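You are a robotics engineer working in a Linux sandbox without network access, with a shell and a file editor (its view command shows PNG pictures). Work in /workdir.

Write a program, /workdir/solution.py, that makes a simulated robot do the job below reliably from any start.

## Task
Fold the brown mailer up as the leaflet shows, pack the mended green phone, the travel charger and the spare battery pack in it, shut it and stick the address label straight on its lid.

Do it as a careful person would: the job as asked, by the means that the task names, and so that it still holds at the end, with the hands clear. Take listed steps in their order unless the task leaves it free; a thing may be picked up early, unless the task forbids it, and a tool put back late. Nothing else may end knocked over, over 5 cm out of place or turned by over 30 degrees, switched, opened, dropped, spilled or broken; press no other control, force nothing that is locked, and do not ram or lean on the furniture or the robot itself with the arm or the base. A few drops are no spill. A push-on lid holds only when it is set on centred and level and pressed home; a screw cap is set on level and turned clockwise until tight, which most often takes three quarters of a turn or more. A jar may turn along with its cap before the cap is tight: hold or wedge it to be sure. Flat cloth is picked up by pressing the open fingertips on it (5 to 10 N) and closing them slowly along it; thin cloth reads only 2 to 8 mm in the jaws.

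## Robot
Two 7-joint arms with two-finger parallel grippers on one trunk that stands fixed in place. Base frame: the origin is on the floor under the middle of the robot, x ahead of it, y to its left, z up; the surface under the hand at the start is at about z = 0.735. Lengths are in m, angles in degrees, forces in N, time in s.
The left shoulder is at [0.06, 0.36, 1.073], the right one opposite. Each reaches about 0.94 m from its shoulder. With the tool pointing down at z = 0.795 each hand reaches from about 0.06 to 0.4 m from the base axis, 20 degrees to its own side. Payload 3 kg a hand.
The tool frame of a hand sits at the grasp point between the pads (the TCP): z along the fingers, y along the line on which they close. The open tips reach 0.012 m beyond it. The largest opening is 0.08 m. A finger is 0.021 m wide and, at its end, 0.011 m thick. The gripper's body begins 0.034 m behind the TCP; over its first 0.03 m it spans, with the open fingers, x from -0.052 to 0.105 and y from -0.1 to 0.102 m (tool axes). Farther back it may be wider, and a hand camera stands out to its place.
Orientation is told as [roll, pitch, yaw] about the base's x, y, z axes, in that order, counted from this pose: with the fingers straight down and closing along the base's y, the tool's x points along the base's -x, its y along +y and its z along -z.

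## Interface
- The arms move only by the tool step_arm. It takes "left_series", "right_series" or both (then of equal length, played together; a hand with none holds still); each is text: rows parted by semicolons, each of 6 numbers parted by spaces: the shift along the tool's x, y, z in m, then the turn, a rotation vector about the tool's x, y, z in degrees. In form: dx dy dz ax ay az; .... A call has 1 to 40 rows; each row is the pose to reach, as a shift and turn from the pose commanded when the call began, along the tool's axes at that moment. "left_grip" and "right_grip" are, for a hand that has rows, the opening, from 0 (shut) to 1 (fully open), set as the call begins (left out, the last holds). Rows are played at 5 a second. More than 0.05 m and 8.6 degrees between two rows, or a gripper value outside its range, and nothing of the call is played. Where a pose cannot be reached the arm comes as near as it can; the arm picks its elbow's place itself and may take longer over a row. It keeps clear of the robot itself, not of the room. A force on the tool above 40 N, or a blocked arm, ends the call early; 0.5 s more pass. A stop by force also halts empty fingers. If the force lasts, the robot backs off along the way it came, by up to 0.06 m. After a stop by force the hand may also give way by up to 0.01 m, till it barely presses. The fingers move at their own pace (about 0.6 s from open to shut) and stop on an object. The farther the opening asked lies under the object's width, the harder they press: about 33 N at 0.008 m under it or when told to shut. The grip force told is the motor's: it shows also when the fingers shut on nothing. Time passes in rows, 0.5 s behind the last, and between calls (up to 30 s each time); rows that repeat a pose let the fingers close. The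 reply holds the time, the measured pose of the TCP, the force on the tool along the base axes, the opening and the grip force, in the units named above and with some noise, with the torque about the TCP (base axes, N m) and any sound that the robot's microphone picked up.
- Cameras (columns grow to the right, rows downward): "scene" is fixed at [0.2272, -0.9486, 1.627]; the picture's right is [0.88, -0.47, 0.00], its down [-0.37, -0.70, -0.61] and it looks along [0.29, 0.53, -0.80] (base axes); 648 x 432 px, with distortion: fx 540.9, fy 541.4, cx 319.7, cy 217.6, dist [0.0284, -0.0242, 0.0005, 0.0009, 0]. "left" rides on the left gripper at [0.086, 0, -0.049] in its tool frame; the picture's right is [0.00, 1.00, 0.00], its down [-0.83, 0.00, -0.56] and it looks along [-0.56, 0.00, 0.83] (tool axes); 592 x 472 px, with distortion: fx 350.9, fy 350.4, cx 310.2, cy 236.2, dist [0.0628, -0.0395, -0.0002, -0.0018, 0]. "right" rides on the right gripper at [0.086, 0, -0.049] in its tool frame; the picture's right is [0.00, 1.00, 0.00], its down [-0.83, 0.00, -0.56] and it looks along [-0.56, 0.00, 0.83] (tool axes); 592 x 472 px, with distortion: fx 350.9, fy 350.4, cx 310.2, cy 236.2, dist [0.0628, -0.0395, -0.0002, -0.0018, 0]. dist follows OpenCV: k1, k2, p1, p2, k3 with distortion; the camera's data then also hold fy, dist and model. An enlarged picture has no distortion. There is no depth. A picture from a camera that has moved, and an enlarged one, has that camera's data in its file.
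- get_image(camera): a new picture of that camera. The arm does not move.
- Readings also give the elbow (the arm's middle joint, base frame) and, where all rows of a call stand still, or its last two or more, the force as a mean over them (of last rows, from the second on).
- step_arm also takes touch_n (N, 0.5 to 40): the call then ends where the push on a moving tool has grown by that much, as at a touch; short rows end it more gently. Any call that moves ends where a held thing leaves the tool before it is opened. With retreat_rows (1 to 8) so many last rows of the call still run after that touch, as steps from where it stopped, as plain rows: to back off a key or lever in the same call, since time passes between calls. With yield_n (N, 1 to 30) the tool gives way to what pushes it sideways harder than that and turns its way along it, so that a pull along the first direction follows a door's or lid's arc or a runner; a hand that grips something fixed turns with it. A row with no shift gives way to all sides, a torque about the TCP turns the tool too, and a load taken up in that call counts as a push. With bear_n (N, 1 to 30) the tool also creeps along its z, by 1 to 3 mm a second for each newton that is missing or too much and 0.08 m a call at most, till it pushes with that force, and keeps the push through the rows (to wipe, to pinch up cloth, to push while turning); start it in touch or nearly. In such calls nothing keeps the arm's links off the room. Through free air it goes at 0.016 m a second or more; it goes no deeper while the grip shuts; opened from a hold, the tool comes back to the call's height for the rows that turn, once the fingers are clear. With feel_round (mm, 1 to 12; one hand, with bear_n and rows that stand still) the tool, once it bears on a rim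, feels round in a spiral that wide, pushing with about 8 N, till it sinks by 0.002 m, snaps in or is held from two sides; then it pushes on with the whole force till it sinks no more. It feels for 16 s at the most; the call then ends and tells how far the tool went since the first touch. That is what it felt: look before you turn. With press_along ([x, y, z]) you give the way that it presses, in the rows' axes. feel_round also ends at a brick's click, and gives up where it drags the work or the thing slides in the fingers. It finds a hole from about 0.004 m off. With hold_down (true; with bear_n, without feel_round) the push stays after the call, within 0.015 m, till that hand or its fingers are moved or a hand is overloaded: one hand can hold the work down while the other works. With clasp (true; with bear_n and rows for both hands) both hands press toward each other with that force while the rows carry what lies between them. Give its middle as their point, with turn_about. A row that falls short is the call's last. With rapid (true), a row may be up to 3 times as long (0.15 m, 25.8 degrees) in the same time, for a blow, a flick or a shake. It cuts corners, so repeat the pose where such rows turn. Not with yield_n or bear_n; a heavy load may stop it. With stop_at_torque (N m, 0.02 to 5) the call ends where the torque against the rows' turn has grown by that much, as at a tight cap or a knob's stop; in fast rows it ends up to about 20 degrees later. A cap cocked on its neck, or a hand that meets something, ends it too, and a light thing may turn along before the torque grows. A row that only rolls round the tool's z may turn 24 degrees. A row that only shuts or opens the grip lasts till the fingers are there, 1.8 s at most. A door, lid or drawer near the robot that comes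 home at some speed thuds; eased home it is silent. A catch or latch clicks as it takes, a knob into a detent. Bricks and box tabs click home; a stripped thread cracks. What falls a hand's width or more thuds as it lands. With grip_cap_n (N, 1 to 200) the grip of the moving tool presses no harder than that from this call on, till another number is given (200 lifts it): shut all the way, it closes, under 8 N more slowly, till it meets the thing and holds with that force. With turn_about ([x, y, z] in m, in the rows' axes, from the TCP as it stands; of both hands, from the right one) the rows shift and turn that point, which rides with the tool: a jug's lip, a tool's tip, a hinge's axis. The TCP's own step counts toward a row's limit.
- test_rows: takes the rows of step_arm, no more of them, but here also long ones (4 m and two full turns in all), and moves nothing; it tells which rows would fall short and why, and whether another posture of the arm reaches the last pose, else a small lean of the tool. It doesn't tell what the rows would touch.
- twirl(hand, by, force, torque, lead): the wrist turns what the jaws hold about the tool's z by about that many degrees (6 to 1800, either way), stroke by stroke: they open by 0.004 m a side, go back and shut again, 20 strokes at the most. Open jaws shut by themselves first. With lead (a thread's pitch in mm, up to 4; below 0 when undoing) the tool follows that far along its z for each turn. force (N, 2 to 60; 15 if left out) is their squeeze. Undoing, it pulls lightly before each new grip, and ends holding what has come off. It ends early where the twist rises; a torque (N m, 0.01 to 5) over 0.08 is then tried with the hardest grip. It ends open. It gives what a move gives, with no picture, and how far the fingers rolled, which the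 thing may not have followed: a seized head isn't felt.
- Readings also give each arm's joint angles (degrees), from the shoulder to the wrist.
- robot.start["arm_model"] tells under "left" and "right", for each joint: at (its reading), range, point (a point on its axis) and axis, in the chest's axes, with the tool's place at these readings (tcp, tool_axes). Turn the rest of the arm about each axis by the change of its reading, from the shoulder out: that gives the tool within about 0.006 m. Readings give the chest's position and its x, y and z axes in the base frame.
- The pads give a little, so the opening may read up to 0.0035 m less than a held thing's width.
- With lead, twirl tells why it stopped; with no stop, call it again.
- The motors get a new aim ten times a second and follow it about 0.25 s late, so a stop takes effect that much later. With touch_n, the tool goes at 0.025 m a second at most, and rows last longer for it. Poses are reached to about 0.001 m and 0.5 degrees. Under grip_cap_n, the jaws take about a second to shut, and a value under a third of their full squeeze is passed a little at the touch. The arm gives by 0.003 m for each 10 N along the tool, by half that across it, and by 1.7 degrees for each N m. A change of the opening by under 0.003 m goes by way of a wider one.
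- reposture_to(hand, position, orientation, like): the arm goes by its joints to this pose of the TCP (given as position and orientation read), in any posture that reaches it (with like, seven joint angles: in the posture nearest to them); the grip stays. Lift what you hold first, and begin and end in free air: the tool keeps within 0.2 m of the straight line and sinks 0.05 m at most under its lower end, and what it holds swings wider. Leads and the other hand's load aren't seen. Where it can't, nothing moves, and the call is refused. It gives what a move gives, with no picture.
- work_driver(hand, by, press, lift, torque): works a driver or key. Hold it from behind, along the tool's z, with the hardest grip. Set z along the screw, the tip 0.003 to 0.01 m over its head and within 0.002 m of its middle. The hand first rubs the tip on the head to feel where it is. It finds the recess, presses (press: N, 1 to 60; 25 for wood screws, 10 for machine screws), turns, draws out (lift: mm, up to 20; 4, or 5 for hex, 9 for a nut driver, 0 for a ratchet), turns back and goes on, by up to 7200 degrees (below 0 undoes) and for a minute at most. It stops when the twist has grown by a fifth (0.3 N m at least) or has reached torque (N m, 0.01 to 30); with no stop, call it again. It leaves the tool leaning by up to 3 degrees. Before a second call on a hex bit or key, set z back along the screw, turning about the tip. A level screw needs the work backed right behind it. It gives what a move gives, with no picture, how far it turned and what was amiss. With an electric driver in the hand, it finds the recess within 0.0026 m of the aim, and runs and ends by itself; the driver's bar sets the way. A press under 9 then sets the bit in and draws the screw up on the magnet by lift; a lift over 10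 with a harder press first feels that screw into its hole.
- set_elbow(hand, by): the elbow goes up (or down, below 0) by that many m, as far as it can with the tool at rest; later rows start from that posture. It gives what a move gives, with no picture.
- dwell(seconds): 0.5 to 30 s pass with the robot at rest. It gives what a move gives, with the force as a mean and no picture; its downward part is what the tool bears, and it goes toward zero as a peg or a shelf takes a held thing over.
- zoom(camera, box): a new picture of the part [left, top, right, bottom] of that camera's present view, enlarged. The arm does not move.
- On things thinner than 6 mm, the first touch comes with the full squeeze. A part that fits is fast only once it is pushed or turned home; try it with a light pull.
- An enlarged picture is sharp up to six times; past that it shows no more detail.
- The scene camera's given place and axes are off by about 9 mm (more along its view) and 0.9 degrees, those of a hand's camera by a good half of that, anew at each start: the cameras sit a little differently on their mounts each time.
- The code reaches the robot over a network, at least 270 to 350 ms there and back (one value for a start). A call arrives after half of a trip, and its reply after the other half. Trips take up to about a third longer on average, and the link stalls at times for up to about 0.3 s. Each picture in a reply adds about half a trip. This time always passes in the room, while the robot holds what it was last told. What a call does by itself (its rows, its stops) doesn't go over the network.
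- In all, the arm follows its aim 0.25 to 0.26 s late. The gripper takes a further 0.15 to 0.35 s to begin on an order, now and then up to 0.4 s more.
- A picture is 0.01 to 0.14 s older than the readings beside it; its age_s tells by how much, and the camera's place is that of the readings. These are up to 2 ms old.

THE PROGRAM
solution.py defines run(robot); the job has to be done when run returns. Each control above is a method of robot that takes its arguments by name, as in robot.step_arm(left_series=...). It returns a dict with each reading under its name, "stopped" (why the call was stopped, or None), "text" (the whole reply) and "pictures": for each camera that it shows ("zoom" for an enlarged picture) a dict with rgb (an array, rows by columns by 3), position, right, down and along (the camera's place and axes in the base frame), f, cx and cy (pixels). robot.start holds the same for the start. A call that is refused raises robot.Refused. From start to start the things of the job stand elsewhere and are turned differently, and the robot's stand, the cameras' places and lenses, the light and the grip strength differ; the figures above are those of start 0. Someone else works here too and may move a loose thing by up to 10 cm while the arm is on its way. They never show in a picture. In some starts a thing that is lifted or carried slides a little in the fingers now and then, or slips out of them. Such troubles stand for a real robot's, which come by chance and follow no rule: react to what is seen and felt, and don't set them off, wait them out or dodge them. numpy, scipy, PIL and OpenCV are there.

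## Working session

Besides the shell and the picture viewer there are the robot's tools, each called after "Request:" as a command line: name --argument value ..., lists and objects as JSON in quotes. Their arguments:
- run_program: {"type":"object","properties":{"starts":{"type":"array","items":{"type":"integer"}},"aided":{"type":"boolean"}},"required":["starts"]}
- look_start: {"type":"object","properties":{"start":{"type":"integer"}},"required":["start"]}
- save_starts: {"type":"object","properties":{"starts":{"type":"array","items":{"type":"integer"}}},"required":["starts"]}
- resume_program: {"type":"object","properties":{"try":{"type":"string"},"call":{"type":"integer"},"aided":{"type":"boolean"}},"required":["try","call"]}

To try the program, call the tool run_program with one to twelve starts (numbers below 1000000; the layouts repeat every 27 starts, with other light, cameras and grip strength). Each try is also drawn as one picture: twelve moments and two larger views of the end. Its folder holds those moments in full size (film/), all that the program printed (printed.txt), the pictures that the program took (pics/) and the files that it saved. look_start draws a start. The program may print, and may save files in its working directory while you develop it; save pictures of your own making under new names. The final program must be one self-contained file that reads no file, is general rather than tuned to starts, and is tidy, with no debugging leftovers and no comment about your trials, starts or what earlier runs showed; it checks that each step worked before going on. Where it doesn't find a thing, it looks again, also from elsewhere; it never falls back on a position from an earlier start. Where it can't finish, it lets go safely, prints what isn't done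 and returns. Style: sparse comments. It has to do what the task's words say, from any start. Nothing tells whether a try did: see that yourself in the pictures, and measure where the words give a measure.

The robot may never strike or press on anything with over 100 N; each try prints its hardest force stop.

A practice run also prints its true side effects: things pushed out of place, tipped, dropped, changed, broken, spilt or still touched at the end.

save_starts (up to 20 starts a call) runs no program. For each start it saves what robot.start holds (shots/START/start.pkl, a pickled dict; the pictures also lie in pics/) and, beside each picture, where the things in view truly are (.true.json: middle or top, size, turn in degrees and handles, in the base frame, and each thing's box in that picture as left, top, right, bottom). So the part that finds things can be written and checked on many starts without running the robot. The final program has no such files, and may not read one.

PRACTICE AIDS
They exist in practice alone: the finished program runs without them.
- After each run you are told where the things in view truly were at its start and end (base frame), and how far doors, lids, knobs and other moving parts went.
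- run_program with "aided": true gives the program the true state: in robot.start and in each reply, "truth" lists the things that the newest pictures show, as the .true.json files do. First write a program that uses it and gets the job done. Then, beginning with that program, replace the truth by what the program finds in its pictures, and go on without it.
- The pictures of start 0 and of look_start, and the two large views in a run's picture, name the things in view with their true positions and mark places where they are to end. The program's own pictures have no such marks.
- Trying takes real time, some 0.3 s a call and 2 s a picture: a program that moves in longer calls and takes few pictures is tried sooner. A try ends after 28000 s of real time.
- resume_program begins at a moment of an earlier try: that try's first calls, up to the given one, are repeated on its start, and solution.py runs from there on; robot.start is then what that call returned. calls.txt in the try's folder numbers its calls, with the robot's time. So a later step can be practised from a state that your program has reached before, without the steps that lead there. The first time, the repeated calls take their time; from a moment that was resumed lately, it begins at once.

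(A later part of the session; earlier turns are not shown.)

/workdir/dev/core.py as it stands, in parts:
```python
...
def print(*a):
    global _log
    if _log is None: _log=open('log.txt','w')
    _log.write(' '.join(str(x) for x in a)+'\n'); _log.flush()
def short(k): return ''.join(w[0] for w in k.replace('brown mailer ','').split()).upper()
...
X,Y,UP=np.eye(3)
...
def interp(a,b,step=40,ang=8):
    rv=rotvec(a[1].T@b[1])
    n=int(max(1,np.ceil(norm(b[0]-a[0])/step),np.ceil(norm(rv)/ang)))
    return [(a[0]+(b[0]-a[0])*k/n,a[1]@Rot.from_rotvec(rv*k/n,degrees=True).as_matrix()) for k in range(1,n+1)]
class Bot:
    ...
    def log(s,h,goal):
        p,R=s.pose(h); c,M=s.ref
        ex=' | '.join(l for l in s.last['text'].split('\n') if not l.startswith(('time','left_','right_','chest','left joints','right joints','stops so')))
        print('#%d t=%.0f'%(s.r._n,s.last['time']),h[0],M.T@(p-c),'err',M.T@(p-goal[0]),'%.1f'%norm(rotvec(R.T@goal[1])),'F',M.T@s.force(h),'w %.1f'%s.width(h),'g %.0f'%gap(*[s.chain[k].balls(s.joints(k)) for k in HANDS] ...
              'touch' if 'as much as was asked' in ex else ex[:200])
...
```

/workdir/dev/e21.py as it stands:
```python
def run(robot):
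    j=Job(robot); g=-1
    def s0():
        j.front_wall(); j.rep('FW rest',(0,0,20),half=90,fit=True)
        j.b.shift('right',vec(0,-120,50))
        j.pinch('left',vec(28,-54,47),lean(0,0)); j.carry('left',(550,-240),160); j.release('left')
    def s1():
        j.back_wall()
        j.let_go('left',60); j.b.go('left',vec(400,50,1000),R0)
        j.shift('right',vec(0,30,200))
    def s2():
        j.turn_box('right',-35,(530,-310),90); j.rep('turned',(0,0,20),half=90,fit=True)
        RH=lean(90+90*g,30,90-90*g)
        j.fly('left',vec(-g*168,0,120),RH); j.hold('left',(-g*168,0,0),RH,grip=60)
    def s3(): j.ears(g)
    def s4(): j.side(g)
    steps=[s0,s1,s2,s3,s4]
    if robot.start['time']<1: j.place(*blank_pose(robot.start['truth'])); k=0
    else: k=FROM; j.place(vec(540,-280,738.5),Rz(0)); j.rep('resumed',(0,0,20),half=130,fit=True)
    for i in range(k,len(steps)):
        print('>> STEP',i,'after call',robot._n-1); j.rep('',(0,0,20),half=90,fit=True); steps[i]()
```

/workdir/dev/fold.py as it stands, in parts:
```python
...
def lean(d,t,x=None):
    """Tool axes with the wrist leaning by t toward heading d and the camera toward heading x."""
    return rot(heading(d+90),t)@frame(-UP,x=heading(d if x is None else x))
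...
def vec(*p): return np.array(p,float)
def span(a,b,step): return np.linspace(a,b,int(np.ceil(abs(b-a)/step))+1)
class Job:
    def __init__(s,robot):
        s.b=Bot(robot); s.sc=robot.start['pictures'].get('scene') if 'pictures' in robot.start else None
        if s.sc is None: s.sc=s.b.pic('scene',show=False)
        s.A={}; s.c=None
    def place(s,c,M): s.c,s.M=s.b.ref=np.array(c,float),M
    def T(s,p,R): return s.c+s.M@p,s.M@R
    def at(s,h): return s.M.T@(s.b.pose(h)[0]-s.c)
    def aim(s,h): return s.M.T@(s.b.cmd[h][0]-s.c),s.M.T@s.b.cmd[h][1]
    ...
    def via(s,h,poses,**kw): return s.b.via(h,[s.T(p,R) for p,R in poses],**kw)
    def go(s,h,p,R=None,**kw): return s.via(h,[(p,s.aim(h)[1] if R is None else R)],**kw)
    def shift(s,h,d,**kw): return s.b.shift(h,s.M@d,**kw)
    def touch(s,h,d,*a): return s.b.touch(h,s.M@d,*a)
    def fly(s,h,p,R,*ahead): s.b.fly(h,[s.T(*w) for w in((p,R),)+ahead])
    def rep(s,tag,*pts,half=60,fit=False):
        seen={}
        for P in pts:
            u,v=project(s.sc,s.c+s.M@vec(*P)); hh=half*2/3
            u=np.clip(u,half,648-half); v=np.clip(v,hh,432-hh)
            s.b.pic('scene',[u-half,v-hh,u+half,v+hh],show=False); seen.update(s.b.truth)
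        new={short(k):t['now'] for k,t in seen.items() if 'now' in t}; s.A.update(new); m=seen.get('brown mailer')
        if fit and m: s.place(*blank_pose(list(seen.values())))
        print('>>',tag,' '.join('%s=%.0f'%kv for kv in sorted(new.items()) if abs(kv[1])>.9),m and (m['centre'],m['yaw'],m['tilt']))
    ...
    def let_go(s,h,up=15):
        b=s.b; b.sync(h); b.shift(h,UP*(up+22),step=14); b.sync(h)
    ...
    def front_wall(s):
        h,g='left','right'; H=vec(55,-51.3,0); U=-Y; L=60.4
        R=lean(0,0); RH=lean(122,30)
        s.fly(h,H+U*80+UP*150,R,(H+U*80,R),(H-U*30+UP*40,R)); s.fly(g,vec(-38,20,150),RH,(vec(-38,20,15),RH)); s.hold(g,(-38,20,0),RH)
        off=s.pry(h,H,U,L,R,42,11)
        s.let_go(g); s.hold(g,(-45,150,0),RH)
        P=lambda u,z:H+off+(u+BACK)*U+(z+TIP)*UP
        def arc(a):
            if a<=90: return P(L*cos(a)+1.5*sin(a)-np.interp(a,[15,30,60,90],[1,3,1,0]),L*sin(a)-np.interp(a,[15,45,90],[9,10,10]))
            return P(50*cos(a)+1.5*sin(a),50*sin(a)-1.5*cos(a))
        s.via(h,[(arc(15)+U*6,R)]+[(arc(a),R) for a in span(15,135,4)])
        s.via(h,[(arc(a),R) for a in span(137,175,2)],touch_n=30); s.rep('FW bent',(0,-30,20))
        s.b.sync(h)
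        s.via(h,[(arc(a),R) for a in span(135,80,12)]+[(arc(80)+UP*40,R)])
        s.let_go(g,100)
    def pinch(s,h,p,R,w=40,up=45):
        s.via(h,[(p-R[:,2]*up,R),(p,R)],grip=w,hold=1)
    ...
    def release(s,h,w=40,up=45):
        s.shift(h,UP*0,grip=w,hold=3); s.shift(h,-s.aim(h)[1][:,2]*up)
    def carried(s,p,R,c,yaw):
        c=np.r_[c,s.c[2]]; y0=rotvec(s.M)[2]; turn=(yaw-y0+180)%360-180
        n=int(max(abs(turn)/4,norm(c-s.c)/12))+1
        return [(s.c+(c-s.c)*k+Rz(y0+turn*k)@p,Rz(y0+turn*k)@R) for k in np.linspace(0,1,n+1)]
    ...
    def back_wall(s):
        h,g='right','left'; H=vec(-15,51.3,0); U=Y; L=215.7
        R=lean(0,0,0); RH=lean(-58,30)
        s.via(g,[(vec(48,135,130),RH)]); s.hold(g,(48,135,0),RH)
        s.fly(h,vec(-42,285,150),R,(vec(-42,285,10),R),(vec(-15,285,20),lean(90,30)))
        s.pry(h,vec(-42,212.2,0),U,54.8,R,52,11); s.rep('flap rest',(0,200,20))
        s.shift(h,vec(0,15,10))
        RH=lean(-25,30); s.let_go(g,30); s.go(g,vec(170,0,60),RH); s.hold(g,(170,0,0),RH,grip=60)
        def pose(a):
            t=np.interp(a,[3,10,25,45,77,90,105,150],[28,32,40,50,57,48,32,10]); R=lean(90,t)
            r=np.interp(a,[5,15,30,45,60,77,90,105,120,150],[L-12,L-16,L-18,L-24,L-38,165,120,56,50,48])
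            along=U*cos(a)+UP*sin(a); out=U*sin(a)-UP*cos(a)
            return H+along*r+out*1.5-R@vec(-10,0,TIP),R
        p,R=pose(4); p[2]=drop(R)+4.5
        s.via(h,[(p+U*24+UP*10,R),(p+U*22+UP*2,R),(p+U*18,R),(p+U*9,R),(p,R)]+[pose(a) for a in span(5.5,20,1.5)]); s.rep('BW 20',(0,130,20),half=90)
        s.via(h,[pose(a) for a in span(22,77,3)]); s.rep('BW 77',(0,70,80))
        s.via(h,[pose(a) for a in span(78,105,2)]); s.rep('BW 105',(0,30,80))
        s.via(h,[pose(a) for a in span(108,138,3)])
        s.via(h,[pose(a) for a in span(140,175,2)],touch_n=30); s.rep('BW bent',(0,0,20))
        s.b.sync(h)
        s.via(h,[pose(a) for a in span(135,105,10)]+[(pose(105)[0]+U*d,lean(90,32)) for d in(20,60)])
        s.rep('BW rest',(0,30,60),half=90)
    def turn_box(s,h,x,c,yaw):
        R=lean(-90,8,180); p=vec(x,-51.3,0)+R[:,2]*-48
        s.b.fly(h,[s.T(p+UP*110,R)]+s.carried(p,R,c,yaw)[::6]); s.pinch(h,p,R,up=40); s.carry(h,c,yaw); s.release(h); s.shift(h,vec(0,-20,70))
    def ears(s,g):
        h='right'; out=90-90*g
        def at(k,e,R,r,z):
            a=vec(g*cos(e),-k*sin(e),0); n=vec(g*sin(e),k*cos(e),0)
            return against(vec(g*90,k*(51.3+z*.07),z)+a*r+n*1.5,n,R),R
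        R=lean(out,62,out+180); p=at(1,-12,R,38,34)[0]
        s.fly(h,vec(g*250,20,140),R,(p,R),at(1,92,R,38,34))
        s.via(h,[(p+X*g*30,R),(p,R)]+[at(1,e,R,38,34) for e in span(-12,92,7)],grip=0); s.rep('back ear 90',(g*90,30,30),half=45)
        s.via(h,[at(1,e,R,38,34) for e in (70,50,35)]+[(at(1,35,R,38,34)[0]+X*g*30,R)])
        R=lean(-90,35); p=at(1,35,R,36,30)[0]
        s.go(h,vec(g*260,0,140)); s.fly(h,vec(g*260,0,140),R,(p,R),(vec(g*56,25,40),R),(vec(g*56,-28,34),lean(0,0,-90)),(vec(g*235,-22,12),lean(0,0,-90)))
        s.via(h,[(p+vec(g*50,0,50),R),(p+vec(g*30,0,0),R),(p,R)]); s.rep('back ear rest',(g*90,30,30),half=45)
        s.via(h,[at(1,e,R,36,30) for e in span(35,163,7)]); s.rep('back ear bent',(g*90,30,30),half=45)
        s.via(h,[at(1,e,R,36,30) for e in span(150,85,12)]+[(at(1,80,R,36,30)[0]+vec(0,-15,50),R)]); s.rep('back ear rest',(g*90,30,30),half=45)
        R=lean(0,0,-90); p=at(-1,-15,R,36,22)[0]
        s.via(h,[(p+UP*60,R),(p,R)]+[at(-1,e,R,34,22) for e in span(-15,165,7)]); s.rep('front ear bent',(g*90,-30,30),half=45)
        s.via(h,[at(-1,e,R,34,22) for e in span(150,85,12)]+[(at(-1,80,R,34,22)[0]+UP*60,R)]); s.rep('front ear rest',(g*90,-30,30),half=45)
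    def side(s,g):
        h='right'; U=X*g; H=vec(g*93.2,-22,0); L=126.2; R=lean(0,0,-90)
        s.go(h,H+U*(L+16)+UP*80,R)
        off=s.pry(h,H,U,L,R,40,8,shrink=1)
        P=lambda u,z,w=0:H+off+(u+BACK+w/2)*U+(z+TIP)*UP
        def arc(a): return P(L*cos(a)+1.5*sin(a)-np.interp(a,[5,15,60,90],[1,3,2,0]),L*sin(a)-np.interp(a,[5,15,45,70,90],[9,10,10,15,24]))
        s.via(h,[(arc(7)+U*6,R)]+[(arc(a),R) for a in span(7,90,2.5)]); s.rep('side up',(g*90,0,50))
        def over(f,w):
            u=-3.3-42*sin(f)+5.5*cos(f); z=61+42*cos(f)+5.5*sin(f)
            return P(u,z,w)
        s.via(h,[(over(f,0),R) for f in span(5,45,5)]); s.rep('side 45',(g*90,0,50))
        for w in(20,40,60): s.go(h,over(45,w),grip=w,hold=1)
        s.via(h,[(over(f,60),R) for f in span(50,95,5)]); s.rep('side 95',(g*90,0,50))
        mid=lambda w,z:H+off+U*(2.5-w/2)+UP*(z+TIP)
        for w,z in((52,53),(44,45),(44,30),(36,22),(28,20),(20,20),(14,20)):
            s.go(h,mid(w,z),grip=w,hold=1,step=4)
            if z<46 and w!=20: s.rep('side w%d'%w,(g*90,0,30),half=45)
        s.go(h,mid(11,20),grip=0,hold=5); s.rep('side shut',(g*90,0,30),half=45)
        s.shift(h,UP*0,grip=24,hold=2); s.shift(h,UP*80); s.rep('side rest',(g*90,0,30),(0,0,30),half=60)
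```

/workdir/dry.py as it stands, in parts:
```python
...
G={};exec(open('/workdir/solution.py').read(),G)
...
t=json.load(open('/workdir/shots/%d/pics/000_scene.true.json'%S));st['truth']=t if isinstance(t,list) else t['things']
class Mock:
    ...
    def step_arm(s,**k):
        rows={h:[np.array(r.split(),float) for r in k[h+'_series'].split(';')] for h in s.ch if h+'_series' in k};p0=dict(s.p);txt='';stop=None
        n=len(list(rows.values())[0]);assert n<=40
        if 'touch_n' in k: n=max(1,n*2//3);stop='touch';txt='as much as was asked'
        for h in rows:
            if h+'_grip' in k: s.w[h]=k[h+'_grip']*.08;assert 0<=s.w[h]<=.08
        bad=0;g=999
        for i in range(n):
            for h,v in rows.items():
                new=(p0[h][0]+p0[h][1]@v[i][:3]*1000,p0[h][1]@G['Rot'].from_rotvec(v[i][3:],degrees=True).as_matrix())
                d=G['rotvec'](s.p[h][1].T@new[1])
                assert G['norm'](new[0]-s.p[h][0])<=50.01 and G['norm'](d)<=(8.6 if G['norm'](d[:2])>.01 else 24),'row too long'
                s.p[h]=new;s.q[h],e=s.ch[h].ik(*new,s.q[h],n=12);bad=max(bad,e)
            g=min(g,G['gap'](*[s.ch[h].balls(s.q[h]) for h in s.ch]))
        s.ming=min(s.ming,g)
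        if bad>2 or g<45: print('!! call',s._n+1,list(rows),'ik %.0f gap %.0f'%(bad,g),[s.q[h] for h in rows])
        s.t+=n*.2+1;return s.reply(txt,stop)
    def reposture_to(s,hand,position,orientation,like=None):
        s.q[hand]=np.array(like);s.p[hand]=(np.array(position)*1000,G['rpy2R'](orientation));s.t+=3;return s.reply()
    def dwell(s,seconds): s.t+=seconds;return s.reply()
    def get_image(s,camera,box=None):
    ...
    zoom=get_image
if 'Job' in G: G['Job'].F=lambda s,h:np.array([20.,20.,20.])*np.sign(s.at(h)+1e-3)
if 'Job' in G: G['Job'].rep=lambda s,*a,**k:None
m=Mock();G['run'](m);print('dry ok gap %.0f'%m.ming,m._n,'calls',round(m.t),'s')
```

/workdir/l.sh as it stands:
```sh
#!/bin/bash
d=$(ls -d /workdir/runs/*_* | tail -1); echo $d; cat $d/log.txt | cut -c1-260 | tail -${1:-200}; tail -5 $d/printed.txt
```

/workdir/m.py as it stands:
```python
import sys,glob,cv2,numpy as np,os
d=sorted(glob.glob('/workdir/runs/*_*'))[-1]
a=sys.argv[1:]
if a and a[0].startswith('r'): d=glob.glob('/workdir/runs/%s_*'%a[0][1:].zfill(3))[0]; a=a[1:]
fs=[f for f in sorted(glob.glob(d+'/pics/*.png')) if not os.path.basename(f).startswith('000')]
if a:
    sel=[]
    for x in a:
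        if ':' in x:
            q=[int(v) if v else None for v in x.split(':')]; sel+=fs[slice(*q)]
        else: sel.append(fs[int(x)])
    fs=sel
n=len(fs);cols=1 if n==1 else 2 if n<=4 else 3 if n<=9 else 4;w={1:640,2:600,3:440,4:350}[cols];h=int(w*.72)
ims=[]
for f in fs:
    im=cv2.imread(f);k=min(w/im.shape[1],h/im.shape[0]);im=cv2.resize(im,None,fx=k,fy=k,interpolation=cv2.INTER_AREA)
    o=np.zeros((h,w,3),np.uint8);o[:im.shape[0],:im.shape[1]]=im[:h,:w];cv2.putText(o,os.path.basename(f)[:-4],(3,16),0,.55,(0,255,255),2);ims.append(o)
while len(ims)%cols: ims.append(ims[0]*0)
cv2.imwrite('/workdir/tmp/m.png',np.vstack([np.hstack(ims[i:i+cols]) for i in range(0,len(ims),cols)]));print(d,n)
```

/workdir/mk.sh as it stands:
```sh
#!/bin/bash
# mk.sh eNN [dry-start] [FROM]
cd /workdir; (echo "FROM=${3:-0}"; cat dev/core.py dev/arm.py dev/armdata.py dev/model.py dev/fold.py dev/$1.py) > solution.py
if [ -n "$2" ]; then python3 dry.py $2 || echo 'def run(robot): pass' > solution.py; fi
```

View /workdir/runs/059_start7/film.png

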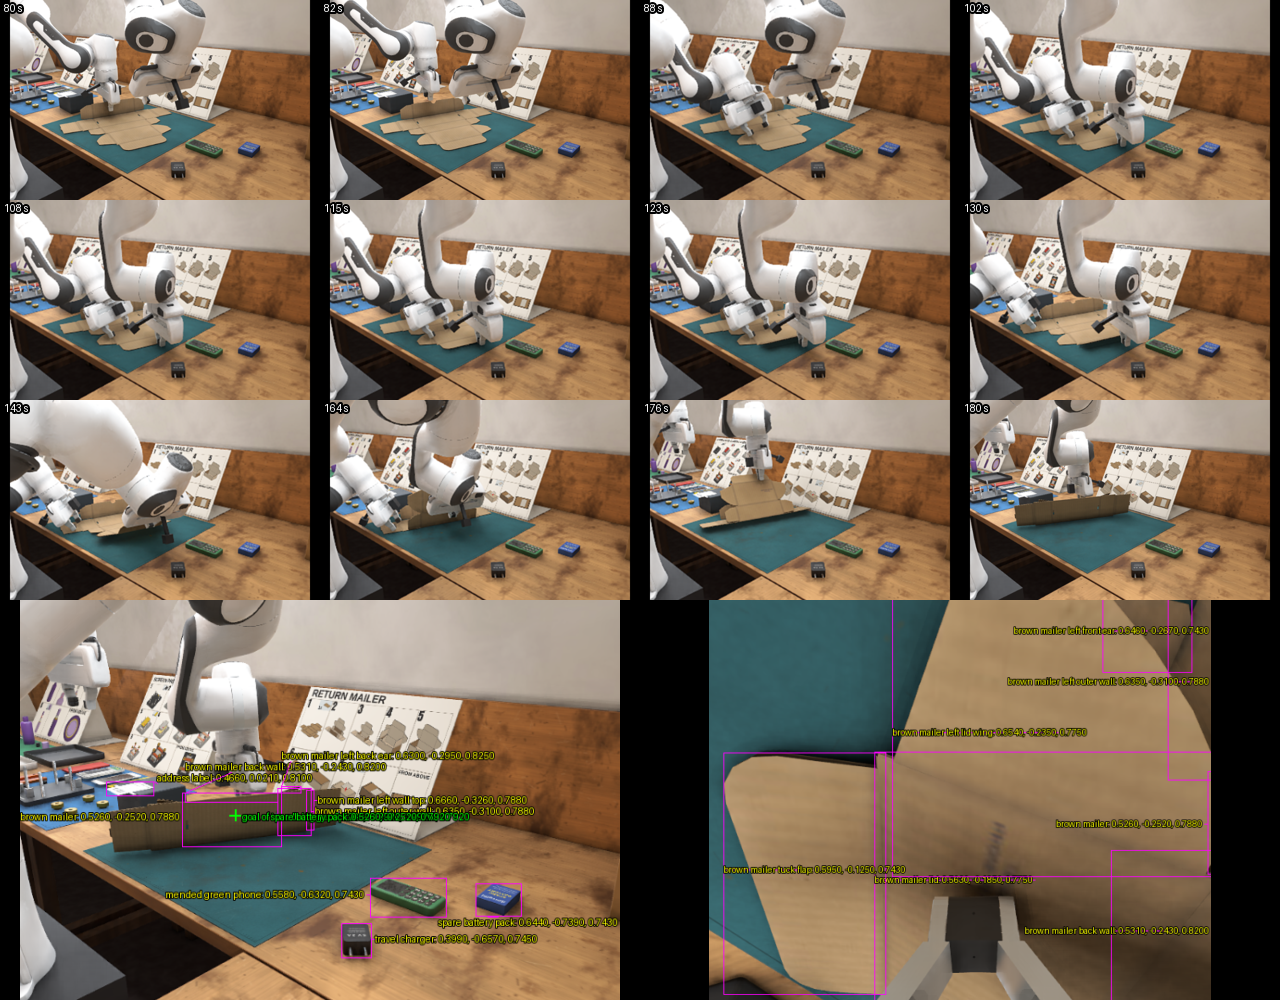

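```bash
cd /workdir && python3 - <<'E'
s=open('dev/fold.py').read()
s=s.replace("    def fly(s,h,p,R,*ahead): s.b.fly(h,[s.T(*w) for w in((p,R),)+ahead])","""    def rise(s,h):
        p=s.aim(h)[0]
        if p[2]<s.top-5: s.go(h,vec(p[0],p[1],s.top))
    def fly(s,h,p,R,*ahead,grip=None,then=()):
        s.rise(h)
        s.b.fly(h,[s.T(*w) for w in((vec(p[0],p[1],max(p[2],s.top)),R),(p,R))+ahead]+list(then))
        if p[2]<s.top: s.go(h,p,R,grip=grip)""")
s=s.replace("s.A={}; s.c=None","s.A={}; s.c=None; s.top=150")
s=s.replace("s.b.fly(h,[s.T(p+UP*110,R)]+s.carried(p,R,c,yaw)[::6]); s.pinch","s.fly(h,p-R[:,2]*50,R,then=s.carried(p,R,c,yaw)[::6],grip=40); s.pinch")
s=s.replace("s.release(h); s.shift(h,vec(0,-20,70))","s.release(h); s.shift(h,vec(0,-30,40))")
s=s.replace("        s.rep('BW rest',(0,30,60),half=90)","        s.top=290; s.A.update(BW=82,TF=26); s.rep('BW rest',(0,30,60),half=90)")
s=s.replace("new={short(k):t['now'] for k,t in seen.items() if 'now' in t}; s.A.update(new);","new={short(k):t['now'] for k,t in seen.items() if 'now' in t};")
s=s.replace("        h,g='left','right'; H=vec(55,-51.3,0); U=-Y; L=60.4","        h,g='left','right'; H=vec(55,-51.3,0); U=-Y; L=60.4; s.A['FW']=None")
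s=s.replace("        s.let_go(g,100)\n","        s.let_go(g,100); s.A['FW']=83\n")
s=s.replace("H=vec(-15,51.3,0); U=Y; L=215.7","H=vec(-15,51.3,0); U=Y; L=215.7; s.A['BW']=None")
s=s.replace("h='right'; out=90-90*g","h='right'; out=90-90*g; k='LR'[g>0]; s.A[k+'BE']=None")
s=s.replace("        R=lean(0,0,-90); p=at(-1,-15,R,36,22)[0]","        s.A[k+'BE']=88; s.A[k+'FE']=None\n        R=lean(0,0,-90); p=at(-1,-22,R,36,22)[0]").replace("span(-15,165,7)","span(-22,165,7)")
s=s.replace("    def side(s,g):\n","        s.A[k+'FE']=88\n    def side(s,g):\n        k='LR'[g>0]; s.A[k+'OW']=None\n")
s=s.replace("s.rep('side rest',(g*90,0,30),(0,0,30),half=60)","s.rep('side rest',(g*90,0,30),(0,0,30),half=60)\n        s.A.update({k+'OW':90,k+'WT':90,k+'IW':90})")
s=s.replace("at(1,-12,R,38,34)[0]","at(1,-18,R,38,34)[0]").replace("span(-12,92,7)","span(-18,92,7)")
s=s.replace("s.go(h,vec(g*260,0,140)); s.fly(h,vec(g*260,0,140),R,","s.go(h,vec(g*230,0,100)); s.fly(h,vec(g*200,-20,120),R,")
s=s.replace("s.fly(h,vec(g*250,20,140),R,","s.fly(h,vec(g*220,50,90),R,")
open('dev/fold.py','w').write(s)
s=open('dev/e21.py').read()
s=s.replace("        j.shift('right',vec(0,30,200))\n","        j.shift('right',vec(0,40,30))\n")
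s=s.replace("    for i in range(k,len(steps)):","    if k>0: j.A['FW']=83\n    if k>1: j.top=290; j.A['BW']=82\n    for i in range(k,len(steps)):")
open('dev/e21.py','w').write(s)
d=open('dry.py').read()
d=d.replace("            g=min(g,G['gap']","            for h in rows: s.check(h,*s.p[h])\n            g=min(g,G['gap']")
d=d.replace("        s.q[hand]=np.array(like);","        for w in G['interp'](s.p[hand],(np.array(position)*1000,G['rpy2R'](orientation)),30,20): s.check(hand,*w)\n        s.q[hand]=np.array(like);")
d=d.replace("    def dwell(","""    worst={};cl={}
    def check(s,h,p,R):
        if not JOB or JOB[0].c is None or getattr(JOB[0],'carrying',0): return
        j=JOB[0];key=repr(sorted(j.A.items()))
        if key not in s.cl:
            def ok(k): return k is None or (j.A.get(k,0) is not None and ok(G['PANELS'][k][0]))
            s.cl[key]={k:v for k,v in G['panel_cloud']({k:v or 0 for k,v in j.A.items()},6).items() if ok(k)}
        p,R=j.M.T@(p-j.c),j.M.T@R
        if p[2]>330: return
        for k,v in s.cl[key].items():
            f,b,c=G['hand_dist'](p,R,s.w[h]*1000,v)
            if np.abs(v[:,2]).max()<1: f=9
            for nm,x,lim in(('finger',f,0),('body',b,7),('cam',c,7)):
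                kk=(s._n+1,h,k,nm)
                if x<lim and x<s.worst.get(kk,(99,))[0]: s.worst[kk]=(x,p)
    def dwell(""")
d=d.replace("m=Mock();","""JOB=[]
if 'Job' in G:
    _i=G['Job'].__init__
    def init(s,r): _i(s,r);JOB.append(s)
    G['Job'].__init__=init
    _c=G['Job'].carry
    def carry(s,*a,**k):
        s.carrying=1;r=_c(s,*a,**k);s.carrying=0;return r
    G['Job'].carry=carry
m=Mock();""").replace("print('dry ok gap","[print('  near',*k,'%.0f'%v[0],v[1]) for k,v in m.worst.items()];print('dry ok gap")
open('dry.py','w').write(d)
E
time ./mk.sh e21 7 2
```

```text
  near 5 right BW cam 1 [-38.   20.   13.9]
  near 5 right L cam 1 [-38.   20.   13.9]
  near 5 right LBE cam 1 [-38.   20.   13.9]
  near 5 right LLW cam 1 [-38.   20.   13.9]
  near 6 right BW cam 1 [-38.   20.   13.9]
  near 6 right L cam 1 [-38.   20.   13.9]
  near 6 right LBE cam 1 [-38.   20.   13.9]
  near 6 right LLW cam 1 [-38.   20.   13.9]
  near 7 right BW cam 1 [-38.   20.   13.9]
  near 7 right L cam 1 [-38.   20.   13.9]
  near 7 right LBE cam 1 [-38.   20.   13.9]
  near 7 right LLW cam 1 [-38.   20.   13.9]
  near 27 left FW finger -3 [ 28. -54.  47.]
  near 33 left B cam 1 [ 48.  135.   13.9]
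  near 33 left ROW cam 1 [ 48.  135.   13.9]
  near 34 left B cam 1 [ 48.  135.   13.9]
  near 34 left ROW cam 1 [ 48.  135.   13.9]
  near 35 left B cam 1 [ 48.  135.   13.9]
  near 35 left ROW cam 1 [ 48.  135.   13.9]
  near 65 right FW finger -1 [-35.  -58.   47.5]
  near 80 right LLW cam 4 [-140.3   54.4   34.4]
  near 80 right LIW body 5 [-105.    13.6   31.7]
  near 80 right LFE body 1 [-105.    13.6   31.7]
  near 80 right LWT body 6 [-105.    13.6   31.7]
  near 81 right LIW body 5 [-130.3   35.5   31.9]
  near 86 right LFE cam 2 [-130.3   34.5   45. ]
  near 87 right LFE cam 2 [-130.3   34.5   45. ]
  near 87 right FW body 6 [-89.6   5.2  35.1]
  near 87 right LFE body 7 [-89.6   5.2  35.1]
  near 88 right FW body 6 [-91.1   5.1  35.2]
  near 88 right LFE body 7 [-91.1   5.1  35.2]
  near 110 right LFE body 6 [-80.2 -22.   32. ]
  near 111 right LFE body 6 [-84.2 -22.   32. ]
  near 112 right LFE body 6 [-87.2 -22.   32. ]
  near 113 right LFE finger -3 [-88.7 -22.   32. ]
  near 113 right LFE body 6 [-88.7 -22.   32. ]
  near 114 right LFE body 6 [-88.7 -22.   32. ]
dry ok gap 53 115 calls 290 s
real	0m22.925s
user	0m21.597s
sys	0m0.214s
```

```bash
cd /workdir && python3 - <<'E'
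s=open('dev/fold.py').read()
s=s.replace("R,38,34)","R,37,40)").replace("span(-18,92,7)","span(-18,88,7)")
s=s.replace("R=lean(-90,35); p=at(1,35,R,36,30)[0]","R=lean(-90,35); p=at(1,36,R,34,36)[0]")
s=s.replace("[at(1,e,R,36,30) for e in span(35,163,7)]","[at(1,e,R,35,np.interp(e,[40,70],[36,32])) for e in span(36,163,7)]")
s=s.replace("lean(122,30)","lean(122,28)").replace("lean(-58,30)","lean(-58,28)").replace("lean(-25,30)","lean(-25,28)")
open('dev/fold.py','w').write(s)
E
./mk.sh e21 7 2 | awk '$2>60 || /dry|!!/'
```

```text
  near 65 right FW finger -1 [-35.  -58.   47.5]
  near 80 right LFE body 6 [-107.6   19.2   37.7]
  near 86 right LFE cam 0 [-128.4   35.5   51. ]
  near 87 right LFE cam 1 [-129.2   34.9   51. ]
  near 88 right FW body 6 [-91.1   5.1  35.2]
  near 88 right LFE body 7 [-91.1   5.1  35.2]
  near 110 right LFE body 6 [-80.8 -22.   32. ]
  near 111 right LFE body 6 [-84.8 -22.   32. ]
  near 112 right LFE body 6 [-87.8 -22.   32. ]
  near 113 right LFE finger -2 [-89.3 -22.   32. ]
  near 113 right LFE body 6 [-89.3 -22.   32. ]
  near 114 right LFE body 6 [-89.3 -22.   32. ]
dry ok gap 52 115 calls 290 s
```

Request:
resume_program --try "059_start7" --call 42 --aided true

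```text
start 7: the program crashed; ended at 91 s after 4 calls; force stops 0; side effects: none; picture: runs/060_start7/film.png
truly, at the start (base frame, m): brown mailer middle [0.547, -0.282, 0.738], turned 132.0 degrees; mended green phone middle [0.558, -0.632, 0.743], turned 1.0 degrees; brown mailer inside top [0.544, -0.285, 0.74], turned 132.0 degrees; travel charger middle [0.399, -0.657, 0.745], turned 134.0 degrees; spare battery pack middle [0.644, -0.739, 0.743], turned 92.0 degrees; address label middle [0.466, 0.021, 0.81], turned -95.0 degrees; brown mailer right front ear middle [0.533, -0.145, 0.738], turned to -0.0 degrees (shut 90.0, open 0.0); label feeder middle [0.509, 0.017, 0.772], turned -95.0 degrees; brown mailer front wall middle [0.608, -0.228, 0.738], turned to 0.0 degrees (shut 90.0, open 0.0); brown mailer left lid wing middle [0.495, -0.468, 0.738], turned to 0.0 degrees (shut 90.0, open 0.0); brown mailer right outer wall middle [0.465, -0.189, 0.738], turned to -0.0 degrees (shut 90.0, open 0.0); brown mailer tuck flap middle [0.368, -0.441, 0.738], turned to -0.0 degrees (shut 90.0, open 0.0); brown mailer right wall top middle [0.442, -0.164, 0.738], turned to -0.0 degrees (shut 90.0, open 0.0); brown mailer lid middle [0.425, -0.39, 0.738], turned to -0.0 degrees (shut 90.0, open 0.0); brown mailer right inner wall middle [0.421, -0.139, 0.738], turned to -0.0 degrees (shut 90.0, open 0.0); brown mailer left back ear middle [0.561, -0.42, 0.738], turned to 0.0 degrees (shut 90.0, open 0.0)
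truly, at the end (base frame, m): brown mailer middle [0.548, -0.238, 0.739], turned 160.0 degrees; mended green phone middle [0.558, -0.632, 0.743], turned 1.0 degrees; brown mailer inside top [0.547, -0.242, 0.74], turned 160.0 degrees; travel charger middle [0.399, -0.657, 0.745], turned 134.0 degrees; spare battery pack middle [0.644, -0.739, 0.743], turned 92.0 degrees; brown mailer lid middle [0.493, -0.391, 0.739], turned to -0.0 degrees (shut 90.0, open 0.0); brown mailer right lid wing middle [0.395, -0.355, 0.739], turned to 0.2 degrees (shut 90.0, open 0.0); brown mailer back wall middle [0.52, -0.316, 0.739], turned to 0.0 degrees (shut 90.0, open 0.0); brown mailer right back ear middle [0.415, -0.276, 0.739], turned to 0.1 degrees (shut 90.0, open 0.0); brown mailer tuck flap middle [0.467, -0.463, 0.739], turned to 0.1 degrees (shut 90.0, open 0.0); brown mailer right outer wall middle [0.432, -0.196, 0.739], turned to 0.4 degrees (shut 90.0, open 0.0); brown mailer left lid wing middle [0.591, -0.427, 0.739], turned to 0.5 degrees (shut 90.0, open 0.0); brown mailer right wall top middle [0.4, -0.184, 0.739], turned to 0.0 degrees (shut 90.0, open 0.0); brown mailer left back ear middle [0.626, -0.352, 0.739], turned to 0.2 degrees (shut 90.0, open 0.0); brown mailer right inner wall middle [0.369, -0.173, 0.739], turned to -0.0 degrees (shut 90.0, open 0.0); brown mailer front wall middle [0.567, -0.186, 0.768], turned to 82.8 degrees (shut 90.0, open 0.0)
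truly, parts that move: brown mailer right front ear turns from 90 (shut) to 0 (open) degrees: -0 at the start, -8.4 to -0 on the way, -8.4 at the end; brown mailer front wall turns from 90 (shut) to 0 (open) degrees: 0 at the start, 0 to 82.8 on the way, 82.8 at the end; brown mailer left lid wing turns from 90 (shut) to 0 (open) degrees: 0 at the start, 0 to 0.5 on the way, 0.5 at the end; brown mailer right outer wall turns from 90 (shut) to 0 (open) degrees: -0 at the start, -0 to 0.4 on the way, 0.4 at the end; brown mailer tuck flap turns from 90 (shut) to 0 (open) degrees: -0 at the start, -0 to 0.1 on the way, 0.1 at the end; brown mailer right wall top turns from 90 (shut) to 0 (open) degrees: -0 at the start, -0 to -0 on the way, 0 at the end; brown mailer lid turns from 90 (shut) to 0 (open) degrees: -0 at the start, -0 to -0 on the way, -0 at the end; brown mailer right inner wall turns from 90 (shut) to 0 (open) degrees: -0 at the start, -0 to -0 on the way, -0 at the end
Traceback (most recent call last):
  File "solution.py", line 440, in run
    print('>> STEP',i,'after call',robot._n-1); j.rep('',(0,0,20),half=90,fit=True); steps[i]()
                                                                                     ~~~~~~~~^^
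  File "solution.py", line 429, in s2
    j.turn_box('right',-35,(530,-310),90); j.rep('turned',(0,0,20),half=90,fit=True)
    ~~~~~~~~~~^^^^^^^^^^^^^^^^^^^^^^^^^^^
  File "solution.py", line 377, in turn_box
    s.fly(h,p-R[:,2]*50,R,then=s.carried(p,R,c,yaw)[::6],grip=40); s.pinch(h,p,R,up=40); s.carry(h,c,yaw); s.release(h); s.shift(h,vec(0,-30,40))
    ~~~~~^^^^^^^^^^^^^^^^^^^^^^^^^^^^^^^^^^^^^^^^^^^^^^^^^^^^^^^^
  File "solution.py", line 277, in fly
    s.b.fly(h,[s.T(*w) for w in((vec(p[0],p[1],max(p[2],s.top)),R),(p,R))+ahead]+list(then))
    ~~~~~~~^^^^^^^^^^^^^^^^^^^^^^^^^^^^^^^^^^^^^^^^^^^^^^^^^^^^^^^^^^^^^^^^^^^^^^^^^^^^^^^^^
  File "solution.py", line 61, in fly
    if not found: raise Trouble('out of reach')
                  ^^^^^^^^^^^^^^^^^^^^^^^^^^^^^
<run_path>.Trouble: out of reach
```

```bash
cd /workdir && ./l.sh | cut -c1-180 && python3 m.py
```

```text
/workdir/runs/060_start7
>> resumed  ([0.548, -0.238, 0.739], 160.0, 0)
>> STEP 2 after call 2
>>   ([0.548, -0.238, 0.739], 160.0, 0)
#5 t=91 r [-22.6 305.6 291.4] err [-3.  -1.1  1.4] 0.1 F [ 0.5 -0.  -0.3] w 70.2 g 250 
    ~~~~~~~^^^^^^^^^^^^^^^^^^^^^^^^^^^^^^^^^^^^^^^^^^^^^^^^^^^^^^^^^^^^^^^^^^^^^^^^^^^^^^^^^
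  File "solution.py", line 61, in fly
    if not found: raise Trouble('out of reach')
                  ^^^^^^^^^^^^^^^^^^^^^^^^^^^^^
<run_path>.Trouble: out of reach
/workdir/runs/060_start7 3
```

```bash
cd /workdir && python3 - <<'E'
s=open('dev/fold.py').read()
s=s.replace("R=lean(-90,35); p=at(1,36,R,34,36)[0]","back=lambda e:at(1,e,lean(-90+g*np.interp(e,[45,75],[16,0]),35),35,np.interp(e,[40,70],[36,33]))\n        p,R=back(36)")
s=s.replace("[at(1,e,R,35,np.interp(e,[40,70],[36,32])) for e in span(36,163,7)]","[back(e) for e in span(36,163,7)]")
s=s.replace("s.via(h,[at(1,e,R,36,30) for e in span(150,85,12)]+[(at(1,80,R,36,30)[0]+vec(0,-15,50),R)])","s.via(h,[back(e) for e in span(150,80,12)]+[(back(80)[0]+vec(0,-10,50),back(80)[1])])")
open('dev/fold.py','w').write(s)
s=open('dev/e21.py').read()
s=s.replace("'after call',robot._n-1)","'at time',j.b.last['time'])")
open('dev/e21.py','w').write(s)
open('l.sh','w').write('''#!/usr/bin/env python3
import sys,glob,re
d=sorted(glob.glob('/workdir/runs/*_*'))[-1]; print(d)
calls=[l.split() for l in open(d+'/calls.txt') if l[0].isdigit()]
for l in open(d+'/log.txt').read().split('\\n'):
    m=re.search(r'at time ([0-9.]+)',l)
    if m: l+=' = call '+min(calls,key=lambda c:abs(float(c[1])-float(m.group(1))))[0]
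    print(l[:220])
print(''.join(open(d+'/printed.txt').readlines()[-1:]))
''')
E
./mk.sh e21 7 2 | awk '$2>60 || /dry|!!/'; sed -n '78,81p' runs/059_start7/calls.txt
```

```text
  near 65 right FW finger -1 [-35.  -58.   47.5]
  near 80 right LFE body 6 [-107.6   19.2   37.7]
  near 86 right LFE cam 7 [-128.7   37.7   51. ]
  near 87 right LFE cam 7 [-128.7   37.7   51. ]
  near 110 right LFE body 6 [-80.2 -22.   32. ]
  near 111 right LFE body 6 [-84.2 -22.   32. ]
  near 112 right LFE body 6 [-87.2 -22.   32. ]
  near 113 right LFE finger -3 [-88.7 -22.   32. ]
  near 113 right LFE body 6 [-88.7 -22.   32. ]
  near 114 right LFE body 6 [-88.7 -22.   32. ]
dry ok gap 52 115 calls 290 s
78 168.6 s step_arm
79 170.8 s step_arm
80 171.4 s zoom
81 175.7 s reposture_to
```

Request:
resume_program --try "059_start7" --call 79 --aided true

```text
start 7: the program crashed; ended at 245 s after 38 calls; force stops 1, the hardest at 46 N; side effects: pk box left front ear is still touched; pk box right inner is still touched; picture: runs/061_start7/film.png
truly, at the start (base frame, m): brown mailer middle [0.547, -0.282, 0.738], turned 132.0 degrees; mended green phone middle [0.558, -0.632, 0.743], turned 1.0 degrees; brown mailer inside top [0.544, -0.285, 0.74], turned 132.0 degrees; travel charger middle [0.399, -0.657, 0.745], turned 134.0 degrees; spare battery pack middle [0.644, -0.739, 0.743], turned 92.0 degrees; address label middle [0.466, 0.021, 0.81], turned -95.0 degrees; brown mailer right front ear middle [0.533, -0.145, 0.738], turned to -0.0 degrees (shut 90.0, open 0.0); label feeder middle [0.509, 0.017, 0.772], turned -95.0 degrees; brown mailer front wall middle [0.608, -0.228, 0.738], turned to 0.0 degrees (shut 90.0, open 0.0); brown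 mailer left lid wing middle [0.495, -0.468, 0.738], turned to 0.0 degrees (shut 90.0, open 0.0); brown mailer right outer wall middle [0.465, -0.189, 0.738], turned to -0.0 degrees (shut 90.0, open 0.0); brown mailer tuck flap middle [0.368, -0.441, 0.738], turned to -0.0 degrees (shut 90.0, open 0.0); brown mailer right wall top middle [0.442, -0.164, 0.738], turned to -0.0 degrees (shut 90.0, open 0.0); brown mailer lid middle [0.425, -0.39, 0.738], turned to -0.0 degrees (shut 90.0, open 0.0); brown mailer right inner wall middle [0.421, -0.139, 0.738], turned to -0.0 degrees (shut 90.0, open 0.0); brown mailer left back ear middle [0.561, -0.42, 0.738], turned to 0.0 degrees (shut 90.0, open 0.0)
truly, at the end (base frame, m): brown mailer middle [0.534, -0.31, 0.739], turned 91.0 degrees; mended green phone middle [0.558, -0.632, 0.743], turned 1.0 degrees; brown mailer inside top [0.53, -0.31, 0.741], turned 91.0 degrees; travel charger middle [0.399, -0.657, 0.745], turned 134.0 degrees; spare battery pack middle [0.644, -0.739, 0.743], turned 92.0 degrees; address label middle [0.467, 0.021, 0.81], turned -95.0 degrees; brown mailer right inner wall middle [0.53, -0.119, 0.738], turned to 0.9 degrees (shut 90.0, open 0.0); brown mailer left front ear middle [0.603, -0.421, 0.763], turned to -10.1 degrees (shut 90.0, open 0.0); brown mailer right front ear middle [0.598, -0.197, 0.765], turned to -8.3 degrees (shut 90.0, open 0.0); brown mailer right back ear middle [0.463, -0.199, 0.764], turned to -5.3 degrees (shut 90.0, open 0.0); brown mailer left outer wall middle [0.536, -0.434, 0.738], turned to 0.4 degrees (shut 90.0, open 0.0); brown mailer left wall top middle [0.537, -0.468, 0.739], turned to 1.0 degrees (shut 90.0, open 0.0); brown mailer front wall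 middle [0.597, -0.309, 0.767], turned to 66.0 degrees (shut 90.0, open 0.0); brown mailer left inner wall middle [0.537, -0.501, 0.74], turned to 1.2 degrees (shut 90.0, open 0.0); brown mailer left back ear middle [0.488, -0.403, 0.775], turned to 84.1 degrees (shut 90.0, open 0.0); brown mailer right lid wing middle [0.422, -0.209, 0.834], turned to -1.2 degrees (shut 90.0, open 0.0)
truly, parts that move: brown mailer right front ear turns from 90 (shut) to 0 (open) degrees: -0 at the start, -8.4 to -0 on the way, -8.3 at the end; brown mailer front wall turns from 90 (shut) to 0 (open) degrees: 0 at the start, 0 to 82.8 on the way, 66 at the end; brown mailer left lid wing turns from 90 (shut) to 0 (open) degrees: 0 at the start, 0 to 0.5 on the way, 0.5 at the end; brown mailer right outer wall turns from 90 (shut) to 0 (open) degrees: -0 at the start, -1.6 to 3.8 on the way, -1.6 at the end; brown mailer tuck flap turns from 90 (shut) to 0 (open) degrees: -0 at the start, -0 to 53 on the way, 24.7 at the end; brown mailer right wall top turns from 90 (shut) to 0 (open) degrees: -0 at the start, -1.1 to 0.3 on the way, 0.3 at the end; brown mailer lid turns from 90 (shut) to 0 (open) degrees: -0 at the start, -1.3 to 11.8 on the way, -0.6 at the end; brown mailer right inner wall turns from 90 (shut) to 0 (open) degrees: -0 at the start, -0 to 1.2 on the way, 0.9 at the end
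Traceback (most recent call last):
  File "solution.py", line 441, in run
    print('>> STEP',i,'at time',j.b.last['time']); j.rep('',(0,0,20),half=90,fit=True); steps[i]()
                                                                                        ~~~~~~~~^^
  File "solution.py", line 433, in s3
    def s3(): j.ears(g)
              ~~~~~~^^^
  File "solution.py", line 395, in ears
    s.via(h,[(p+UP*60,R),(p,R)]+[at(-1,e,R,34,22) for e in span(-22,165,7)]); s.rep('front ear bent',(g*90,-30,30),half=45)
    ~~~~~^^^^^^^^^^^^^^^^^^^^^^^^^^^^^^^^^^^^^^^^^^^^^^^^^^^^^^^^^^^^^^^^^^^
  File "solution.py", line 268, in via
    def via(s,h,poses,**kw): return s.b.via(h,[s.T(p,R) for p,R in poses],**kw)
                                    ~~~~~~~^^^^^^^^^^^^^^^^^^^^^^^^^^^^^^^^^^^^
  File "solution.py", line 112, in via
    return s.play({h:path+[path[-1]]*hold},{h:grip},**kw)
           ~~~~~~^^^^^^^^^^^^^^^^^^^^^^^^^^^^^^^^^^^^^^^^
  File "solution.py", line 105, in play
    if not soft and 'as much as was asked' not in s.last['text']: raise Trouble(s.last['stopped'])
                                                                  ^^^^^^^^^^^^^^^^^^^^^^^^^^^^^^^^
<run_path>.Trouble: stopped in row 8 (right hand): the force on the tool passed its limit at 46 N (the readings are from after the stop); the commanded pose is now the measured one
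```

```bash
cd /workdir && ./l.sh | cut -c1-180 && python3 m.py
```

```text
/workdir/runs/061_start7
>> resumed BW=79 LBE=-5 RBE=-5 TF=25 ([0.548, -0.237, 0.739], 161.0, 0)
>> STEP 2 at time 167.6 = call 79
>>  BW=79 LBE=-5 RBE=-5 TF=25 ([0.548, -0.237, 0.739], 161.0, 0)
#5 t=170 r [-13.8 145.8 290.9] err [1.  1.1 0.9] 0.1 F [0.2 0.4 0.6] w 0.2 g 306 
#6 t=174 r [-35.5 -64.7 290.2] err [-0.5  0.2  0.2] 0.1 F [-0.1 -0.6  0.2] w 0.2 g 143 
   q 19 [ -50.9   37.8   83.1  110.1  -43.8   77.4 -113.4] [ -51.    39.    83.7  109.9  -44.6   78.2 -112.9]
#7 t=176 r [-34.4 -64.6  97.4] err [0.6 0.4 0.4] 0.2 F [-0.7  0.7  0.8] w 40.2 g 114 
#8 t=178 r [-34.7 -58.1  47.6] err [ 0.3 -0.1  0.1] 0.1 F [ 0.3 -0.2 -0.8] w 40.2 g 130 
#9 t=180 r [-34.6 -58.1  47.5] err [ 0.4 -0.1 -0. ] 0.2 F [ 0.2 -0.1  0.5] w 2.9 g 129 
#10 t=184 r [-72.9  89.4  47.7] err [0.3 0.1 0.2] 0.2 F [-0.2  1.   0.5] w 2.9 g 247 
#11 t=187 r [-34.9 -57.7  47.7] err [0.1 0.3 0.2] 0.2 F [0.  0.3 0. ] w 39.4 g 247 
#12 t=188 r [-35.4 -63.7  91.7] err [-0.4  0.5 -0.4] 0.3 F [ 0.3  0.  -0.3] w 39.4 g 242 
#13 t=189 r [-36.  -94.4 133.1] err [-1.  -0.2  1. ] 0.1 F [-0.5 -0.3  0.6] w 39.4 g 247 
>> turned BW=73 FW=82 LBE=-5 LFE=-8 RFE=-8 TF=25 ([0.53, -0.311, 0.738], 90.0, 0)
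#15 t=191 l [362.9 129.2 289.9] err [ 0.3 -0.  -0.1] 0.4 F [-0.5  0.4  0. ] w 59.6 g 249 
#16 t=194 l [168.2  -0.1 289.8] err [ 0.2 -0.1 -0.2] 0.0 F [0.4 0.1 0.6] w 59.6 g 58 
   q 9 [ 43.9  18.1   0.2 107.2  35.2  38.2 109.3] [ 44.6  18.1  -0.6 107.2  35.7  38.4 109. ]
#17 t=195 l [168.4   2.  119.6] err [ 0.4  2.  -0.4] 0.1 F [0.5 0.5 0.8] w 59.6 g 109 
#18 t=197 l [169.9   0.1  21.2] err [ 1.9  0.1 -2.7] 0.3 F [-0.4 -0.2  2. ] w 59.6 g 123 
#19 t=199 l [169.6   0.1  20.3] err [ 1.6  0.1 12.4] 0.5 F [ 0.2 -0.2 -0.7] w 59.6 g 123 touch
#20 t=201 l [168.   -0.6  16.5] err [ 0.  -0.6 -3.8] 0.7 F [ 0.9  3.2 17.1] w 59.8 g 123 
#21 t=203 l [168.   -0.6  16.4] err [-0.4 -2.  -0.1] 0.7 F [ 0.8  4.4 30.2] w 59.8 g 123 
>> STEP 3 at time 202.7 = call 99
>>  BW=73 FW=82 LFE=-8 RBE=-5 RFE=-8 ([0.53, -0.311, 0.739], 90.0, 0)
#23 t=206 r [-39.3 -94.3 290.5] err [-5.   0.3  0.5] 0.2 F [-0.3  0.2 -0.4] w 39.4 g 208 
#24 t=210 r [-220.2   50.3  289.5] err [-0.2  0.3 -0.5] 0.2 F [0.2 1.  0.1] w 39.4 g 379 
   q 19 [-112.3   39.8   80.1  121.8   15.3   82.3   60.2] [-111.2   36.7   78.3  121.6   17.8   83.    57.9]
#25 t=212 r [-220.3   53.1   90.1] err [-0.3  3.1  0.1] 0.1 F [ 0.3 -0.3 -0.3] w 39.4 g 316 
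#26 t=217 r [-125.9   19.6   42.6] err [-18.4   0.4   4.9] 1.3 F [-30.2  12.5  17.3] w 0.1 g 210 
>> back ear 90 LBE=40 LOW=-16 LWT=11 RBE=-5 RFE=-8 RIW=1 ROW=4 RWT=-1 ([0.533, -0.31, 0.745], 91.0, 4)
#28 t=219 r [-164.2   44.8   37.9] err [ 1.4  0.7 -0.4] 0.2 F [ 0.2  0.1 -0.1] w 0.1 g 250 
#29 t=221 r [-228.2    1.4   99.7] err [ 1.8  1.4 -0.3] 0.1 F [-0.9  0.1 -0.3] w 0.1 g 322 
#30 t=223 r [-231.5   -0.3  289.7] err [-1.5 -0.3 -0.3] 0.4 F [ 0.4 -0.  -0.4] w 0.1 g 396 
#31 t=230 r [-199.9  -20.   289.9] err [ 0.1 -0.  -0.1] 0.3 F [-0.6  0.4 -0.5] w 0.1 g 296 
   q 14 [ -72.6   40.6   71.2   96.2  -26.7  105.5 -157.4] [ -72.9   41.1   71.8   96.2  -27.3  105.5 -157.1]
#32 t=232 r [-200.6  -21.4  118.1] err [-0.6 -1.4 -1.9] 0.1 F [0.  1.2 0.9] w 0.1 g 219 
#33 t=233 r [-129.4   38.4   52.8] err [-0.7  0.8  1.8] 0.2 F [-2.1 -1.1  1.5] w 0.1 g 134 
>> back ear rest LBE=52 LIW=1 LWT=1 RBE=-5 RFE=-8 RIW=1 RWT=-1 ([0.533, -0.31, 0.739], 91.0, 0)
#35 t=239 r [-66.3  27.2  37.7] err [ 0.1 -0.5  0. ] 0.2 F [0. 0. 0.] w 0.1 g 58 
>> back ear bent BW=70 LBE=157 LFE=-8 RBE=-5 RFE=-8 RIW=1 RWT=-1 ([0.533, -0.31, 0.739], 91.0, 0)
#37 t=242 r [-107.3    9.1   97.1] err [0.3 1.5 0.7] 0.2 F [ 0.8  0.5 -0.7] w 0.1 g 104 
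>> back ear rest LBE=84 LFE=-8 LWT=1 RBE=-5 RFE=-8 RIW=1 RWT=-1 ([0.533, -0.31, 0.739], 91.0, 0)
#39 t=245 r [-116.7  -87.7   63.7] err [-50.  -54.2  29.7] 1.3 F [ 0.9 -1.8  3.9] w 0.3 g 131 stopped in row 8 (right hand): the force on the tool passed its limit at 46 N (the rea

<run_path>.Trouble: stopped in row 8 (right hand): the force on the tool passed its limit at 46 N (the readings are from after the stop); the commanded pose is now the measured one

/workdir/runs/061_start7 9
```

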